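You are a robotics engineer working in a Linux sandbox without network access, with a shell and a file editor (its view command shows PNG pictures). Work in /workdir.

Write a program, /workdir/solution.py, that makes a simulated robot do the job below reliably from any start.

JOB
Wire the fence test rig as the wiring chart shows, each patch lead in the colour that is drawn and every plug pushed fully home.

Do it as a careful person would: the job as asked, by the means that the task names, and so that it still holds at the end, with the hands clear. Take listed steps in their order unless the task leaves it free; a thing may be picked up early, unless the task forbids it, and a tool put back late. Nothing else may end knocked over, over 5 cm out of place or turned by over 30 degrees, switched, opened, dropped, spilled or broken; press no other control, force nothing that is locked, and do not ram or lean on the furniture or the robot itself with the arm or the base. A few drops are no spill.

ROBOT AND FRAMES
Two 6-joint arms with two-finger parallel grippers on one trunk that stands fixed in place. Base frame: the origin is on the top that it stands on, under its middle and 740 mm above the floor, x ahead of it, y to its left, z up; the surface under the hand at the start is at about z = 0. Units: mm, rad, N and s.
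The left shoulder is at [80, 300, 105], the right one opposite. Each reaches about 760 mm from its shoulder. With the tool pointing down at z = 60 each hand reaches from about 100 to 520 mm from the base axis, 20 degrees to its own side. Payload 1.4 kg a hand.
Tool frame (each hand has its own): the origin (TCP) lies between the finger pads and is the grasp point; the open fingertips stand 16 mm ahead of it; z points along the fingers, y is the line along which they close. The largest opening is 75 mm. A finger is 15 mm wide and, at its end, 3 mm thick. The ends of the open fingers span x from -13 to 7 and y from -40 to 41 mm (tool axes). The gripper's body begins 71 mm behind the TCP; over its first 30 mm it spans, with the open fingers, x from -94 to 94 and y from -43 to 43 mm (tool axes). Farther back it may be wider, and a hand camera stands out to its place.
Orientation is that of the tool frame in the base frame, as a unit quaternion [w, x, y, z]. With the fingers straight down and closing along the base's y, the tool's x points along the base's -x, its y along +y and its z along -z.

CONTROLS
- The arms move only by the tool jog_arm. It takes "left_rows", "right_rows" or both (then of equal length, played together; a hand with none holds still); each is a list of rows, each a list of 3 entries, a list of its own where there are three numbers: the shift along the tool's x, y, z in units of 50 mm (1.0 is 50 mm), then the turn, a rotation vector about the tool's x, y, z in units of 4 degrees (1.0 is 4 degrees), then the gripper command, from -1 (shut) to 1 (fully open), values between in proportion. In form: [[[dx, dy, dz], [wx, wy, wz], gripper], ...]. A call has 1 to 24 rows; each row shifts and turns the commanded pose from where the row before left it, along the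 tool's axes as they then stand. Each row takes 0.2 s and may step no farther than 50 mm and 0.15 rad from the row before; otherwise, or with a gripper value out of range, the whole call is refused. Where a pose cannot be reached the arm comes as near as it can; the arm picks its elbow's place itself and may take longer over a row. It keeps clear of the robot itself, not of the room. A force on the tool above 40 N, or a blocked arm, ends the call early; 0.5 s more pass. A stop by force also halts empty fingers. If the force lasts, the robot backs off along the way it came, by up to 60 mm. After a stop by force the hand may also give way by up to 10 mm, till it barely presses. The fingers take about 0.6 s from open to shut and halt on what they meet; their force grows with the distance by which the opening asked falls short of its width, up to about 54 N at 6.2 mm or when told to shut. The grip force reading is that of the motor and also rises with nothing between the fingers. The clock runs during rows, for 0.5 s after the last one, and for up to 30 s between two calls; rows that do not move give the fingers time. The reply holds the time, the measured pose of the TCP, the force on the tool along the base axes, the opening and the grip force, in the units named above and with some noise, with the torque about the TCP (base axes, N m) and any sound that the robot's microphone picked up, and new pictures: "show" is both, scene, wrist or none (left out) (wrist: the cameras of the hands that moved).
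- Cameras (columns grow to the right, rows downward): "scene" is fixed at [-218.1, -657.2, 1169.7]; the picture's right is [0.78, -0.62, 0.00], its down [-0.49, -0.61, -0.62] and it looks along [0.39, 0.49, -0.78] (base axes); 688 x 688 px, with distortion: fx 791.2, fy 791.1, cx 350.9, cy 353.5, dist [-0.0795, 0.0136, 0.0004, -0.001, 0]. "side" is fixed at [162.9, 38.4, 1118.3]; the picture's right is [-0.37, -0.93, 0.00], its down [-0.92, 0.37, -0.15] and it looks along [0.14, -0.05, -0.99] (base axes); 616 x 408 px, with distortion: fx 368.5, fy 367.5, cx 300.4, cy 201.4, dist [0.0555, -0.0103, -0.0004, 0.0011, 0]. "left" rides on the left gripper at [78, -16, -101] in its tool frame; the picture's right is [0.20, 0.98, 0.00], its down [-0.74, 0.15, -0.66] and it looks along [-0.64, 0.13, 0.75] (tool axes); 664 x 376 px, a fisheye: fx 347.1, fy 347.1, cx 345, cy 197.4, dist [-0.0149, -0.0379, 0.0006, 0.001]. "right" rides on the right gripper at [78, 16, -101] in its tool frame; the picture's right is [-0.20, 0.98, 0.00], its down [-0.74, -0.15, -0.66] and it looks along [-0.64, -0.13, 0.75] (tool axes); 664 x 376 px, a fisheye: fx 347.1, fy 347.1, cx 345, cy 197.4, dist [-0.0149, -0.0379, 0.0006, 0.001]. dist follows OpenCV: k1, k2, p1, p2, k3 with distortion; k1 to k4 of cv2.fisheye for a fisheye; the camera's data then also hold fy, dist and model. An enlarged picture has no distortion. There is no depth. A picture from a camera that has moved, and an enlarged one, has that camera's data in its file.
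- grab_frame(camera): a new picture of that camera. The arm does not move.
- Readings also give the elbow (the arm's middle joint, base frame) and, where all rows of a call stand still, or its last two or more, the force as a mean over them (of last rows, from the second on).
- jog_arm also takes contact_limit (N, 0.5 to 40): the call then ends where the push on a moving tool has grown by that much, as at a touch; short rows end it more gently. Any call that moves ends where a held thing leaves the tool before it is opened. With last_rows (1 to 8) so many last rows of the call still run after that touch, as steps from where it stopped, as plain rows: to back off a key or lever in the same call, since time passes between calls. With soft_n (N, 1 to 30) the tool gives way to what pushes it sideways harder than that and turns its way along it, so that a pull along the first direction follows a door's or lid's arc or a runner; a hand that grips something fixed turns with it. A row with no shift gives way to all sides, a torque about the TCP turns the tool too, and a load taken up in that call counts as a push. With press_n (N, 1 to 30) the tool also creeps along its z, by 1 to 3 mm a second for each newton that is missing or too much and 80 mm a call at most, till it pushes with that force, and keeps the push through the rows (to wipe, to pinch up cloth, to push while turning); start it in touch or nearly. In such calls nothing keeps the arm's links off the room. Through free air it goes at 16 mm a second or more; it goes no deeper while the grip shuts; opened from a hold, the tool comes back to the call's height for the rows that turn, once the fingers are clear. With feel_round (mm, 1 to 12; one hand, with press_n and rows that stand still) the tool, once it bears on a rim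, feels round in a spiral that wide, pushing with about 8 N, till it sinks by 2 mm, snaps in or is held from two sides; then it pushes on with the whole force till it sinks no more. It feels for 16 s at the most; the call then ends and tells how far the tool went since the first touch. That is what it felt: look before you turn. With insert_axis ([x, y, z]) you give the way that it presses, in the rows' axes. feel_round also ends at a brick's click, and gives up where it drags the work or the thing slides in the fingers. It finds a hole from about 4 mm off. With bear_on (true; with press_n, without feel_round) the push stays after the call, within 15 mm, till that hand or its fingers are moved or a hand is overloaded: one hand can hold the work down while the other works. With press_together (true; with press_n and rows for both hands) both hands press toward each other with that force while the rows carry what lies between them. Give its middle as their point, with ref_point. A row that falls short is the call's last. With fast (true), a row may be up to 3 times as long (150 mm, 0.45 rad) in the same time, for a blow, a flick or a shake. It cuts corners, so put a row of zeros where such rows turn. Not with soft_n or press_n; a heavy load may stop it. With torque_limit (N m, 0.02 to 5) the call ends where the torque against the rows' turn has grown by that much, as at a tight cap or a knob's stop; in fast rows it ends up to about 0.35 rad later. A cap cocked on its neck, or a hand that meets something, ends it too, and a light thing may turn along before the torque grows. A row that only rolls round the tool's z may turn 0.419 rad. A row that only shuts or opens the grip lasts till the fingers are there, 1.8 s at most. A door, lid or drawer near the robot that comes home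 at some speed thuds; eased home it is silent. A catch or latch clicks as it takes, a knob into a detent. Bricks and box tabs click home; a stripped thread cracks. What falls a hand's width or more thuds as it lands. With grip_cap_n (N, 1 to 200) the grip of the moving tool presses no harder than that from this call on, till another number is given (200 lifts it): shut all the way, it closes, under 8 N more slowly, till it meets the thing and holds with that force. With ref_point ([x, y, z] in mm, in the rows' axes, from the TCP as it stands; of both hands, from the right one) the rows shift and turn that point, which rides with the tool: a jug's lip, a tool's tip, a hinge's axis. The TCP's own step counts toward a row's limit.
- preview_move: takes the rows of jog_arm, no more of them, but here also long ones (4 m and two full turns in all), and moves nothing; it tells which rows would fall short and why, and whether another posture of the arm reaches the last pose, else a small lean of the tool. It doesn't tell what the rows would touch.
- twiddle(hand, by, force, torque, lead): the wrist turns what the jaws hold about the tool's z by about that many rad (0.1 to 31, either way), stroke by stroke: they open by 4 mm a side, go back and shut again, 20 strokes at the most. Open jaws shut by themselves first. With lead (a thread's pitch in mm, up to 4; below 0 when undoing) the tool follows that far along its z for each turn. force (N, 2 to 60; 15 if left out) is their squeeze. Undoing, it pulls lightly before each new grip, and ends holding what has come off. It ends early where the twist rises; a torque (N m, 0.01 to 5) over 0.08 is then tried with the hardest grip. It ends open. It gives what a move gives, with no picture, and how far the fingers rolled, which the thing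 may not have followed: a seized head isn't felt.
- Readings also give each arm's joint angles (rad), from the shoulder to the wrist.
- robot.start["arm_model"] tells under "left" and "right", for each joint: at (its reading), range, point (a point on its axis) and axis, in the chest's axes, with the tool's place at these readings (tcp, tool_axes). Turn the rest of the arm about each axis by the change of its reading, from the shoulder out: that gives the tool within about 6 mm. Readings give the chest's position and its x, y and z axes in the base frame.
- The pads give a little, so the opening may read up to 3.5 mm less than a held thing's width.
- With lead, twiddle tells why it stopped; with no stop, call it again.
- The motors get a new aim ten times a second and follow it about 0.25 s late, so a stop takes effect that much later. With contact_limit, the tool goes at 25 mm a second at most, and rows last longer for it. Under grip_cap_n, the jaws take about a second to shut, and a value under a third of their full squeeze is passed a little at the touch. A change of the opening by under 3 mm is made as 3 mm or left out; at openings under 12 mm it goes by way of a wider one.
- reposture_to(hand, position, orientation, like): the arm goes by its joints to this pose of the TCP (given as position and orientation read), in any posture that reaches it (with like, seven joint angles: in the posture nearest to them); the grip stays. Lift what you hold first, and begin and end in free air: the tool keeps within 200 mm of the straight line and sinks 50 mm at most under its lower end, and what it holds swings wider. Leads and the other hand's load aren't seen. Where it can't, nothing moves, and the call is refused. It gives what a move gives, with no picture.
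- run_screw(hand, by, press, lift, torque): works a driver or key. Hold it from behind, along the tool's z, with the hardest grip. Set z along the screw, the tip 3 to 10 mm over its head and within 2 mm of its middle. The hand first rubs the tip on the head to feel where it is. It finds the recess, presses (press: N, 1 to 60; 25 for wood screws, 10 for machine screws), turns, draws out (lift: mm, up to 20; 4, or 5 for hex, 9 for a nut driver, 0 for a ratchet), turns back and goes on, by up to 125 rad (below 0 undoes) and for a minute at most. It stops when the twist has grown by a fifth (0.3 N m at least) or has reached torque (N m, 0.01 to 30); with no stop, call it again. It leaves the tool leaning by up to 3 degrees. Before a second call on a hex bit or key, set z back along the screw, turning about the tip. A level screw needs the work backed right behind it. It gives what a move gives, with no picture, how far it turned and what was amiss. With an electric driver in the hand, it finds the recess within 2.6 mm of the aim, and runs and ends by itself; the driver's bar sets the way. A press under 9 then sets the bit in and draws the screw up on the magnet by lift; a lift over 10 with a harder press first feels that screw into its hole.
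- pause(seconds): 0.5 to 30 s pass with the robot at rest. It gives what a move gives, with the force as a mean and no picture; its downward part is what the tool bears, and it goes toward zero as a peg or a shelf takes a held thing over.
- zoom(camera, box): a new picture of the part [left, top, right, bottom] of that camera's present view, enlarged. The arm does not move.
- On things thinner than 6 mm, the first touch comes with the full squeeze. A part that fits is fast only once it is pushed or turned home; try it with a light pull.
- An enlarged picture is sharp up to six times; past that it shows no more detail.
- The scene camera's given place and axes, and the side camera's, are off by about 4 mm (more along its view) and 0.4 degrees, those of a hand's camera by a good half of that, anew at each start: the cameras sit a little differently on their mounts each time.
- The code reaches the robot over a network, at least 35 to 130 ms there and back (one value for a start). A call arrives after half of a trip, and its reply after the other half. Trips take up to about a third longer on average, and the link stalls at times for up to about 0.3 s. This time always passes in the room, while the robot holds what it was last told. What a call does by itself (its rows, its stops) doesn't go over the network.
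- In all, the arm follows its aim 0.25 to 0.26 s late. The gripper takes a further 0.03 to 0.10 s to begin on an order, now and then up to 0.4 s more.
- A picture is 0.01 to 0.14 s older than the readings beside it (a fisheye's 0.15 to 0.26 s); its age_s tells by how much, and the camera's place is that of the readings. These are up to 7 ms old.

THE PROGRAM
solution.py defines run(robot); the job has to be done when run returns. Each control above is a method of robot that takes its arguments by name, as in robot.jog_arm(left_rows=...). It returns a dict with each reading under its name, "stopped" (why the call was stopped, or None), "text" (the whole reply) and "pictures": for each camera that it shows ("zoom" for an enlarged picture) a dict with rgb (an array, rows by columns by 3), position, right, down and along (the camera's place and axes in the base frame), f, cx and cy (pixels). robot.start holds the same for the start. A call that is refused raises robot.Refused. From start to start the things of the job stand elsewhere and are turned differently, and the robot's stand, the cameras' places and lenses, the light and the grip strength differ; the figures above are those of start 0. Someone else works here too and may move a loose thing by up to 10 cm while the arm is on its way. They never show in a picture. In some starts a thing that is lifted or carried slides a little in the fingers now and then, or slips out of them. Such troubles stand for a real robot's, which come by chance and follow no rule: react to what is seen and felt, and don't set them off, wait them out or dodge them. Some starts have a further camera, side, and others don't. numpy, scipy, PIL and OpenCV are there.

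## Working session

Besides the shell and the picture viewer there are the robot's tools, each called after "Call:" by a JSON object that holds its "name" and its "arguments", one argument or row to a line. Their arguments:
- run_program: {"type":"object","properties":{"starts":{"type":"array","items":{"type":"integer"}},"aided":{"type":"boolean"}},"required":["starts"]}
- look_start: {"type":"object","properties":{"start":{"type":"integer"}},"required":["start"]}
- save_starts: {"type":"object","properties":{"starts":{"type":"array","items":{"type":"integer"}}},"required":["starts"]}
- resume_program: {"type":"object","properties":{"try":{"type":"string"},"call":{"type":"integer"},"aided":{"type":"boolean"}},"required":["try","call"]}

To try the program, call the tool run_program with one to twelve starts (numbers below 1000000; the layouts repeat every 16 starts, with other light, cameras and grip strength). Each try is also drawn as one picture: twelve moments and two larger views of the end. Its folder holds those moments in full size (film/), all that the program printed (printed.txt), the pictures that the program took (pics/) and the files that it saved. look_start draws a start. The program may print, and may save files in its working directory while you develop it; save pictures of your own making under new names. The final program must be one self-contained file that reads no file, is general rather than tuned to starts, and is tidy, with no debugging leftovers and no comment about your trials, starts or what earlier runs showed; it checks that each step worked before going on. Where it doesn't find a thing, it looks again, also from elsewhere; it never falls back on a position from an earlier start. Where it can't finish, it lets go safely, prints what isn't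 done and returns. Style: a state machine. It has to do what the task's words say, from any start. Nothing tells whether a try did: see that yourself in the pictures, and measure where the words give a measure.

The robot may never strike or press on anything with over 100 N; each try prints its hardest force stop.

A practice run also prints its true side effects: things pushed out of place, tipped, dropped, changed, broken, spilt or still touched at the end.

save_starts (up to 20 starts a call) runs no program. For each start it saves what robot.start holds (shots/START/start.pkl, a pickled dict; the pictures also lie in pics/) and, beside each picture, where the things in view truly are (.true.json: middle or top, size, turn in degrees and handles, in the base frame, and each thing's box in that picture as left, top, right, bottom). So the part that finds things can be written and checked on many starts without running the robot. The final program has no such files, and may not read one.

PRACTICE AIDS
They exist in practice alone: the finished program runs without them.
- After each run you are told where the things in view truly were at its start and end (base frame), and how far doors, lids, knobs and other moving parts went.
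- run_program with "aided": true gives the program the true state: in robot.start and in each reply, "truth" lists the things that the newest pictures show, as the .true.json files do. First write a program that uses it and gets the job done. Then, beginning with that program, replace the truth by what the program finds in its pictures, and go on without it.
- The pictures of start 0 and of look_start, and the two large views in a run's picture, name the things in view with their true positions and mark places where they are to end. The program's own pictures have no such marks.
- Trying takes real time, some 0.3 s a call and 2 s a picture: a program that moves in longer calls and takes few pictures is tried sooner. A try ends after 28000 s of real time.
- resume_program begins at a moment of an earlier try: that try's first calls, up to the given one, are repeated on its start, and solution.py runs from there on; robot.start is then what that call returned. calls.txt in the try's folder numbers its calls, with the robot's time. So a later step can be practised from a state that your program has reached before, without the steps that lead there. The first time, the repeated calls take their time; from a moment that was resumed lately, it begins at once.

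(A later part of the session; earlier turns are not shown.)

```bash
cd /workdir && wc -l src/*.py && cat src/m8_job.py
```

```text
   221 src/m1_geom.py
   340 src/m2_rig.py
   251 src/m3_bench.py
   188 src/m4_fit.py
   241 src/m5_arms.py
    95 src/m6_leads.py
   464 src/m7_plan.py
   466 src/m8_job.py
  2266 total


# ---------------------------------------------------------------- the job, as a state machine

class State(enum.Enum):
    CALIBRATE = enum.auto()
    SURVEY = enum.auto()
    CHOOSE = enum.auto()
    INSPECT = enum.auto()
    GRASP = enum.auto()
    AIM = enum.auto()
    SEEK = enum.auto()
    PRESS = enum.auto()
    RELEASE = enum.auto()
    RELAY = enum.auto()
    LAY_DOWN = enum.auto()
    TUG = enum.auto()
    CHECK = enum.auto()
    RESEAT = enum.auto()
    RECOVER = enum.auto()
    FINISH = enum.auto()
    DONE = enum.auto()


class Job:
    """One method for each state; each returns the next state."""
    SEARCH_POSES = [  # of the left hand (x, y, z, heading, tilt), mirrored for the right
        (240, 130, 140, -0.3, 0.5), (260, 60, 120, -0.1, 0.45), (220, 220, 170, -0.6, 0.5), (200, 120, 170, 0., 0.6),
        (280, 100, 150, 0.3, 0.4), (280, 100, 150, -0.7, 0.4)]
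    CALIBRATION_POSES = [  # of the left hand (distance from the rig, y, z, heading, tilt, roll)
        (190, 40, 90, -0.5, 0.7, -0.43), (110, 40, 90, 0., 0., 0.), (110, 170, 90, -0.5, 0.35, 0.43),
        (270, 170, 160, 0., 0.7, -0.43), (110, 170, 90, 0.5, 0.7, -0.43), (110, 170, 90, 0.5, 0.7, 0.43),
        (110, 300, 90, -0.5, 0.7, -0.43), (90, 250, 70, 0., 0.7, 0.)]
    ENOUGH = 0.55  # a view's worth at which the bench is seen well
    RECOVERIES = 12  # stopped moves after which the job is given up

    def __init__(self, robot):
        self.cell = Cell(robot)
        self.calibration = self.cell.calibration
        self.bench = self.planner = self.move = self.arm = self.hole = self.line = None
        self.posts, self.leads, self.doubtful, self.checked = [], [], [], False
        self.moves = self.searches = self.unseen = self.recoveries = self.attempts = 0

    @property
    def rig(self):
        return self.calibration.rig

    def run(self, state=State.CALIBRATE):
        while state is not State.DONE:
            try:
                state = getattr(self, state.name.lower())()
            except (Blocked, self.cell.robot.Refused) as trouble:
                print('%s: %s' % (state.name.lower(), trouble))
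                self.recoveries += 1
                state = State.DONE if state is State.FINISH else State.RECOVER

    # -------- getting to know the rig

    def calibrate(self):
        if not all(self.find_rig(arm) and self.calibrate_arm(arm) for arm in self.cell.arms.values()):
            print('The rig was not found.')
            return State.FINISH
        for view in list(self.calibration.sightings):
            self.calibration.note(view, measure_sockets(view, self.calibration.rig, 3.))
        self.calibration.solve()
        self.bench = Bench(self.calibration, self.cell.filled)
        self.planner = Planner(self.cell, self.bench)
        for hand, depth, y, heading in itertools.product(HANDS, range(-70, 360, 70), range(-60, 660, 90), (-0.9, 0., 0.9)):
            position = np.array([self.rig.origin[0] - depth, y * self.cell.arms[hand].side, 160.])
            q = self.cell.reach(hand, position, tool_axes(heading, 0.1), PICK_OPENING, 25.)
            if q is not None and self.bench.in_zone(position):
                worth = self.bench.worth(self.cell.imagine(hand, q, PICK_OPENING), Bench.COARSE)
                self.posts.append((hand, q, position, cv2.erode(worth, np.ones((3, 3)))))
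        return State.SURVEY

    def find_rig(self, arm):
        """Looks about until this arm's camera has seen the charge controller twice."""
        count = 0
        for x, y, z, heading, tilt in self.SEARCH_POSES:
            q = self.cell.reach(arm.hand, np.array([x, y * arm.side, z]), tool_axes(heading * arm.side, tilt),
                                WIDE_OPEN, 20.)
            if q is not None and count < 2:
                self.cell.travel(arm, q)
                view = self.cell.look(arm)
                self.calibration.note(view, find_controller(view))
                count += view in self.calibration.sightings
        if count:
            if self.calibration.rig is None:
                self.calibration.guess_rig()
            self.calibration.solve(1.5)
        return count > 0

    def calibrate_arm(self, arm):
        """Measures the sockets from many sides, and the fingertips in the same pictures."""
        calibration = self.calibration
        views = [view for view in calibration.sightings if view.hand == arm.hand]
        for view in views:
            calibration.note(view, measure_sockets(view, calibration.rig, 8.))
        calibration.solve(0.3)
        for distance, y, z, heading, tilt, roll in self.CALIBRATION_POSES:
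            rot = tool_axes(heading * arm.side, 0.) @ turn([-roll * arm.side, 0., 0.]) @ turn([0., -tilt, 0.])
            face = calibration.rig.socket('BAT -')[0]
            choices = [self.cell.reach(arm.hand, np.array([face - distance - back, y * arm.side, z + back / 2]), rot,
                                       WIDE_OPEN, 30.) for back in (0., 25., 50.)]
            for q in [q for q in choices if q is not None][:1]:
                self.cell.travel(arm, q)
                views.append(self.cell.look(arm))
                calibration.note(views[-1], measure_sockets(views[-1], calibration.rig, 10.))
                calibration.solve(0.3)
        tips = [find_fingertip([calibration.place(view) for view in views], side) for side in (-1, 1)]
        calibration.fingertips += [(arm.hand,) + tip for tip in tips if tip is not None]
        return calibration.solve(0.3) < 0.02 and sum(view in calibration.sightings for view in views) >= 4

    # -------- finding the leads

    def survey(self):
        """Takes pictures from above until the parts of the bench that may have changed are seen."""
        posts, wanted = list(self.posts), np.maximum(self.bench.interest, 0.4 * (self.searches > 1))
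        random = np.random.default_rng(self.moves + self.searches)
        luck = list(random.uniform(1. if self.searches < 2 else 0.5, 1., len(posts)))
        while posts:
            quality = cv2.resize(self.bench.quality, wanted.shape[::-1], interpolation=cv2.INTER_AREA)
            need = wanted * (1 - quality / 0.6)
            gains = np.array([(need * np.maximum(np.minimum(worth, self.ENOUGH) - quality, 0)).sum()
                              for _, _, _, worth in posts])
            if gains.max() < (3.5 if self.searches else 11.):
                break
            ways = np.array([np.linalg.norm(self.cell.arms[hand].pose[0] - position) + 300 * self.cell.arms[hand].parked
                             for hand, _, position, _ in posts])
            best = int(np.argmax(gains * luck / (1 + ways / 700)))
            (hand, q, _, _), _ = posts.pop(best), luck.pop(best)
            try:
                self.cell.travel(self.cell.arms[hand], q, PICK_OPENING)
            except NoWay:
                continue
            self.bench.add(self.steadied(self.cell.look(self.cell.arms[hand])))
        return State.CHOOSE

    def steadied(self, view):
        """Uses the sockets in a view to better the calibration and the view's own pose."""
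        sockets = measure_sockets(view, self.rig, 7., self.cell.filled)
        if len(sockets) > 2 and len(self.calibration.sightings) < 44:
            self.calibration.note(view, sockets)
            self.calibration.solve(rounds=2)
        self.calibration.refine(view, sockets)
        return view

    def choose(self):
        """Pairs the plugs up and picks the next move; looks harder first if some have gone missing."""
        if self.moves >= 70 or len(self.cell.filled) == len(SOCKETS):
            return State.FINISH if self.checked or self.moves >= 70 else State.CHECK
        if self.cell.pops:
            return State.CHECK
        found = [lead for colour in COLOURS for lead in find_leads(self.bench, colour, self.leads)]
        unseen = len(SOCKETS) - len(self.cell.filled) - sum(len(lead.loose) for lead in found)
        self.move = self.planner.choose(found) if unseen <= self.unseen or self.searches > 1 else None
        if self.move is None:
            self.searches += 1
            if self.searches > 1:
                self.bench.forget()
            return State.SURVEY if self.searches <= 4 else State.FINISH
        self.leads, self.arm, self.unseen = found, self.cell.arms[self.move.grip.hand], unseen
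        self.moves, self.searches, self.attempts, self.checked = self.moves + 1, 0, 0, False
        return State.INSPECT if self.move.piece is None else State.TUG

    def disturbed(self, margin=55.):
        """Forgets the part of the bench that the present move may have changed."""
        move, hand = self.move, self.arm.pose[0][None]
        before = np.vstack([move.lead.outline] + [end_point(self.rig, end) for end in move.lead.ends])
        if move.landing is None:
            self.bench.forget(np.vstack([before, hand, hand - 190 * self.rig.axes[:, 0]]), margin)
        else:
            touching = [lead.outline for lead in self.leads if beyond(lead.outline, before).min() < 10]
            self.bench.forget(np.vstack(touching + [before]), margin)
            self.bench.forget(np.vstack([move.landing.outline, hand]), margin + 25.)
            self.bench.expect(move.landing.outline)

    def setback(self, what):
        print('%s %s plug' % (what, self.move.plug.colour))
        self.planner.setbacks.append(self.move.plug.position)
        self.bench.forget(self.move.lead.outline, 110.)
        return State.SURVEY

    # -------- picking a plug up

    def inspect(self):
        """Hovers over the plug and measures how it lies."""
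        move, arm = self.move, self.arm
        position, rot = move.grip.pose(move.plug)
        self.cell.travel(arm, self.cell.reach(arm.hand, position + HOVER * UP, rot, PICK_OPENING, 0.), PICK_OPENING)
        arm.settle(position + HOVER * UP, rot)
        view = self.cell.look(arm, move.plug.around((-30, 0, 32), (-21, 21)))
        plug = fit_plug(view, move.plug, (3.5, 3., 2., 0.2, 0.06, 0.09))
        if plug.score < 0.82:
            plug = max(plug, search_plug(view, move.plug), key=lambda fit: fit.score)
        if plug.score < 0.66 or not shows_colour(view, plug):
            return self.setback('Could not make out a')
        plug.position[2] = max(REST_HEIGHT, plug.position[2] - 1.2)
        awry = abs(wrap(plug.heading - move.plug.heading)) > 0.5 or not self.planner.can_grasp(move.grip, plug)
        buried = crossed(view, plug) and not self.planner.troubles(plug)
        move.lead.ends[move.end] = plug
        if awry or buried:
            self.planner.setbacks += [plug.position] * (3 if buried else 1)
            self.bench.correct(plug)
            return State.CHOOSE
        return State.GRASP

    def grasp(self):
        move, arm = self.move, self.arm
        position, rot = move.grip.pose(move.plug, 0.8 + 3.7 * (self.planner.troubles(move.plug) % 2))
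        arm.slide(position + 19 * UP, rot, 2)
        arm.slide(position, rot, 4, 2)
        lying = move.plug.into(*arm.pose)
        arm.grip(0.)
        if not self.holding():
            arm.grip(PICK_OPENING - 4)
            arm.slide(position + HOVER * UP, rot, 3)
            return self.setback('Got no clean hold of a')
        pin = unit(lying.axes[:, 0] * [1, 0, 1])
        arm.held = Plug(lying.colour, lying.position * [1, 0, 1], np.array([pin, [0, 1, 0], np.cross(pin, [0, 1, 0])]).T)
        return State.AIM if move.socket else State.RELAY if move.flight else State.LAY_DOWN

    def holding(self):
        return 12.2 < self.arm.width < 15.2

    # -------- plugging it in

    def tip(self):
        """The held pin's tip from the hole, in the rig's axes."""
        return (self.arm.held.out_of(*self.arm.pose).at(PIN_END) - self.hole) @ self.rig.axes

    def joints_at(self, offset):
        return self.arm.joints_for(*plugging_pose(self.arm.held, self.rig, self.hole, offset))

    def aim(self):
        """Holds the pin before the socket and measures both in one picture."""
        arm, name = self.arm, self.move.socket
        self.attempts += 1
        self.hole = self.rig.socket(name) if self.attempts == 1 else self.hole
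        pose = plugging_pose(arm.held, self.rig, self.hole, (-10., 0., 0.))
        goal = self.cell.reach(arm.hand, *pose, 14., 3.)
        if self.attempts > 6 or goal is None or self.cell.reach(
                arm.hand, *plugging_pose(arm.held, self.rig, self.hole, (SEATED, 0., 0.)), 14., 1.) is None:
            return State.LAY_DOWN
        if self.attempts == 1:
            self.cell.travel(arm, goal)
        else:
            arm.slide(*pose, 3, 0)
        arm.settle(*pose)
        if not self.holding():
            return State.RECOVER
        names = sorted(SOCKETS, key=lambda other: (abs(SOCKETS[other][0] - SOCKETS[name][0]), other in self.cell.filled))[:2]
        guess = arm.held.out_of(*arm.pose)
        view = self.cell.look(arm, np.vstack([centre + box_corners((0,), (-15, 15), (-15, 15)) for centre in (
            guess.at(-BODY_HALF), self.rig.socket(names[0]), self.rig.socket(names[1]))]))
        plug = fit_plug(view, guess, (3., 0.6, 3., 0.2, 0.12, 0.015))
        if plug.score < 0.6:  # it may have slid in the fingers
            plug = max(plug, fit_plug(view, guess, (7., 0.8, 6., 0.2, 0.3, 0.02), 900), key=lambda fit: fit.score)
        if plug.score < 0.5:
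            return State.AIM
        arm.held, self.hole = plug.into(view.tcp, view.tool), self.rig.socket(name) + socket_shift(view, self.rig, names, plug)
        turned = np.linalg.norm(turn_vector(plugging_pose(arm.held, self.rig, self.hole, 0 * UP)[1] @ pose[1].T))
        return State.SEEK if np.linalg.norm(self.tip()[1:]) < 5. and turned < 0.06 else State.AIM

    def seek(self):
        """Wipes the pin lightly over the socket in a spiral, and feels whether it has sunk in."""
        wide = 3.2 + 0.4 * self.attempts
        self.arm.glide([self.joints_at((depth, 0., 0.)) for depth in (-8., -6., -4., -4.)])
        offsets = [(-2., 0., 0.), (0., 0., 0.), (1., 0., 0.)] + [
            (1., radius * math.cos(0.9 * k), radius * math.sin(0.9 * k)) for k, radius in enumerate(np.linspace(0.6, wide, 21))]
        self.arm.glide([self.joints_at(offset) for offset in offsets], [0., 0., 1.] + [2.] * 21)
        self.cell.heard, self.line = '', self.tip()[1:]
        if self.push((10., 10., 2), (10., 10., 2)) and self.tip()[0] > 5.:
            return State.PRESS
        return self.draw_back()

    def push(self, *strokes):
        """Moves the pin along the socket's axis by strokes of (depth, force, rows). False if it was stopped."""
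        commands = [self.arm.aim]
        for depth, force, rows in strokes:
            q = self.joints_at(np.r_[depth, self.line])
            commands += list(np.linspace(commands[-1], q + self.arm.push_offset(q, force), rows + 1)[1:])
        return self.arm.send(commands[1:])

    def draw_back(self):
        self.push((5., 0., 2), (-6., -3., 3), (-12., 0., 2), (-12., 0., 1))
        return State.AIM if self.holding() else State.RECOVER

    def press(self):
        """Pushes and eases off, each time harder, until the plug has snapped home."""
        for force in (26., 30., 34.):
            ran = self.push((12., force, 4), (12., force, 2), (SEATED, 0., 5), (SEATED, 0., 1))
            if 'snap' in self.cell.heard or ran and self.tip()[0] > SEATED - 1.2:
                return State.RELEASE
            if not ran or self.tip()[0] < 5.:
                break
        return self.draw_back()

    def release(self):
        """Lets go and checks in a picture that the plug sits flush; if not, takes hold again."""
        arm, move = self.arm, self.move
        guess, (position, rot) = arm.held.out_of(*arm.pose), arm.pose
        arm.grip(24.)
        view = self.cell.look(arm, guess.at(-BODY_HALF) + box_corners((0, 27), (-16, 16), (-16, 16)))
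        plug = fit_plug(view, guess, (3., 1.5, 1.5, 0.2, 0.04, 0.04))
        if plug.score > 0.6 and self.rig.to_rig(plug.at(BODY_HALF))[0] < -3. and self.attempts < 4:
            arm.grip(0.)
            arm.held, self.attempts, self.cell.heard = plug.into(view.tcp, view.tool), self.attempts + 1, ''
            return State.PRESS if self.holding() else State.RECOVER
        arm.held = None
        arm.slide(position + 30 * UP - 5 * self.rig.axes[:, 0], rot, 3, 0)
        self.cell.filled.append(move.socket)
        self.planner.laid.clear()
        self.disturbed()
        move.lead.ends[move.end] = move.socket
        return State.RESEAT if self.doubtful else State.CHOOSE if len(self.cell.filled) == len(SOCKETS) else State.SURVEY

    # -------- making sure that the plugs have stayed in

    def check(self):
        """Looks at all the seated plugs from above, for any that have been pulled out or stand proud."""
        self.cell.pops, self.checked, self.moves = 0, True, self.moves + 1
        names = list(SOCKETS)
        for group in (names[:4], names[4:8], names[8:12], names[12:]):
            middle = np.mean([self.rig.socket(name) for name in group], 0)
            arm, group = self.cell.arms[HANDS[int(middle[1] < 0)]], [name for name in group if name in self.cell.filled]
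            q = self.cell.reach(arm.hand, middle - 55 * self.rig.axes[:, 0] + 95 * UP, tool_axes(self.rig.heading, 0.), 60., 8.)
            if group and q is not None:
                self.cell.travel(arm, q, 60.)
                for first in range(0, len(group), 2):
                    self.check_plugs(arm, group[first:first + 2])
        return State.RESEAT

    def check_plugs(self, arm, names):
        homes = [Plug(SOCKETS[name][1], self.rig.socket(name) - BODY_HALF * self.rig.axes[:, 0], self.rig.axes) for name in names]
        view = self.cell.look(arm, np.vstack([home.around((-45, 30), (-18, 18)) for home in homes]))
        for name, home in zip(names, homes):
            plug = fit_plug(view, home, (5., 1.5, 0.7, 0.2, 0.04, 0.04))
            if locate_disc(view, self.rig, name, 5.) is not None:
                self.unplugged(name)
            elif plug.score < 0.5 or not shows_colour(view, plug):
                self.doubtful.append((name, home))
            elif (home.position - plug.position) @ self.rig.axes[:, 0] > 3.:
                self.doubtful.append((name, plug))

    def unplugged(self, name):
        """Takes note that a plug has left its socket."""
        print('The plug in %s has come out' % name)
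        self.cell.filled.remove(name)
        wire = next(wire for wire in CHART if name in wire)
        self.bench.forget(arch(self.rig, wire), 90.)

    def reseat(self):
        """Puts the open fingers round a doubtful plug, to look at it closely and push it home if need be."""
        if not self.doubtful:
            return State.SURVEY if len(self.cell.filled) < len(SOCKETS) else State.CHOOSE
        name, plug = self.doubtful.pop()
        wire, self.hole = next(wire for wire in CHART if name in wire), self.rig.socket(name)
        grip = Grip(HANDS[int(self.hole[1] < 0)])
        (position, rot), arm = grip.pose(plug), self.cell.arms[grip.hand]
        self.cell.travel(arm, arm.joints_for(position + HOVER * UP, rot), 24.)
        arm.settle(position + HOVER * UP, rot)
        view = self.cell.look(arm, plug.around((-30, 0, 32), (-21, 21)))
        plug = fit_plug(view, plug, (4., 2., 1.5, 0.2, 0.06, 0.06))
        if plug.score < 0.5 and locate_disc(view, self.rig, name, 5.) is not None:
            self.unplugged(name)
        if plug.score < 0.5 or self.rig.to_rig(plug.at(BODY_HALF))[0] > -2.5:
            return State.RESEAT
        arm.slide(*grip.pose(plug), 5, 2)
        self.cell.filled.remove(name)
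        spot = Plug(wire[2], self.rig.to_base([-80., -SOCKETS[name][0], REST_HEIGHT]), self.rig.axes)
        lead = Lead(wire[2], [spot if each == name else each for each in wire[:2]], arch(self.rig, wire)[:, :2])
        self.move = Move(lead, wire.index(name), grip, name)
        self.arm, self.attempts, self.checked, self.cell.heard = arm, 2, False, ''
        arm.held = plug.into(*arm.pose)
        arm.grip(0.)
        self.line = self.tip()[1:]
        return State.PRESS if self.holding() else State.RELEASE

    # -------- putting things down

    def relay(self):
        """Hoists the whole lead by the held plug, carries it and folds it down at its new place."""
        self.arm.glide(list(np.linspace(self.arm.joints, self.move.flight[0], 3)[1:-1]) + self.move.flight)
        if not self.holding():
            return State.RECOVER
        self.arm.slide(*self.laying_pose(self.move.spot), 4)
        self.let_go()
        self.move.lead.ends, self.move.lead.path = self.move.landing.ends, self.move.landing.path
        return State.SURVEY

    def laying_pose(self, spot):
        held, grip = self.arm.held, self.move.grip
        rot = tool_axes(grip.heading(spot), grip.tilt)
        position = spot.position + (1.5 + BODY_HALF * abs(rot[2] @ held.axes[:, 0])) * UP - rot @ held.position
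        return np.maximum(position, [-1e4, -1e4, 1. - (rot @ FINGERTIP)[2]]), rot

    def lay_down(self):
        """Lays the held plug on the move's spot, or on a clear one nearby, or back where it was."""
        arm, move = self.arm, self.move
        spots = self.planner.spots(self.rig.along(arm.pose[0]), self.rig.heading + 0.7 * wrap(move.plug.heading - self.rig.heading))
        for spot in ([] if move.spot is None else [move.spot]) + spots[:60] + [move.plug]:
            position, rot = self.laying_pose(spot)
            over = self.cell.reach(arm.hand, position + 20 * UP, rot, PICK_OPENING, 3.)
            if over is not None and self.cell.reach(arm.hand, position, rot, PICK_OPENING, 2.) is not None:
                self.cell.travel(arm, over)
                arm.slide(position, rot, 4)
                break
        self.let_go()
        return State.SURVEY

    def let_go(self):
        """Opens the fingers wide and lifts them off the plug."""
        arm = self.arm
        laid, arm.held = arm.held.out_of(*arm.pose), None
        arm.grip(DROP_OPENING)
        position, rot = arm.pose
        arm.slide(position + HOVER * UP, rot, 3, 0)
        self.disturbed()
        self.move.lead.ends[self.move.end] = laid
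        self.planner.laid.append(laid.position)

    def tug(self):
        """Pinches a cable and draws it away from the boxes."""
        move, arm = self.move, self.arm
        position, rot = move.grip.pose(move.piece, 0.)
        self.planner.setbacks.append(move.piece.position)
        self.cell.travel(arm, self.cell.reach(arm.hand, position + HOVER * UP, rot, PICK_OPENING, 0.), 17.)
        arm.settle(position + HOVER * UP, rot)
        arm.slide(position, rot, 5, 2)
        arm.grip(0.)
        if arm.width < 6.:
            position, rot = move.grip.pose(move.spot, 12.)
            arm.slide(position, rot, 8)
        arm.grip(17.)
        arm.slide(position + HOVER * UP, rot, 3, 0)
        self.disturbed(80.)
        return State.SURVEY

    # -------- when things go wrong, and the end

    def recover(self):
        """After a drop or a stop: puts a held plug back where it lay, and looks at the whole bench anew."""
        if self.bench is None:
            return State.CALIBRATE if self.recoveries < 3 else State.FINISH
        self.bench.forget()
        if self.arm is not None and self.arm.held is not None:
            self.planner.setbacks.append(self.move.plug.position)
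            if self.holding() and self.move.spot is not self.move.plug:
                self.move.spot, self.move.landing = self.move.plug, None
                return State.LAY_DOWN
            print('Lost hold of a %s plug' % self.arm.held.colour)
            self.let_go()
        return State.SURVEY if self.recoveries <= self.RECOVERIES else State.FINISH

    def finish(self):
        for arm in self.cell.arms.values():
            if not arm.parked:
                self.cell.park(arm)
        undone = ['%s to %s (%s)' % wire for wire in CHART if not set(wire[:2]) <= set(self.cell.filled)]
        print('Not wired: ' + '; '.join(undone) if undone else 'The rig is wired as the chart shows.')
        return State.DONE


def run(robot):
    Job(robot).run()
```

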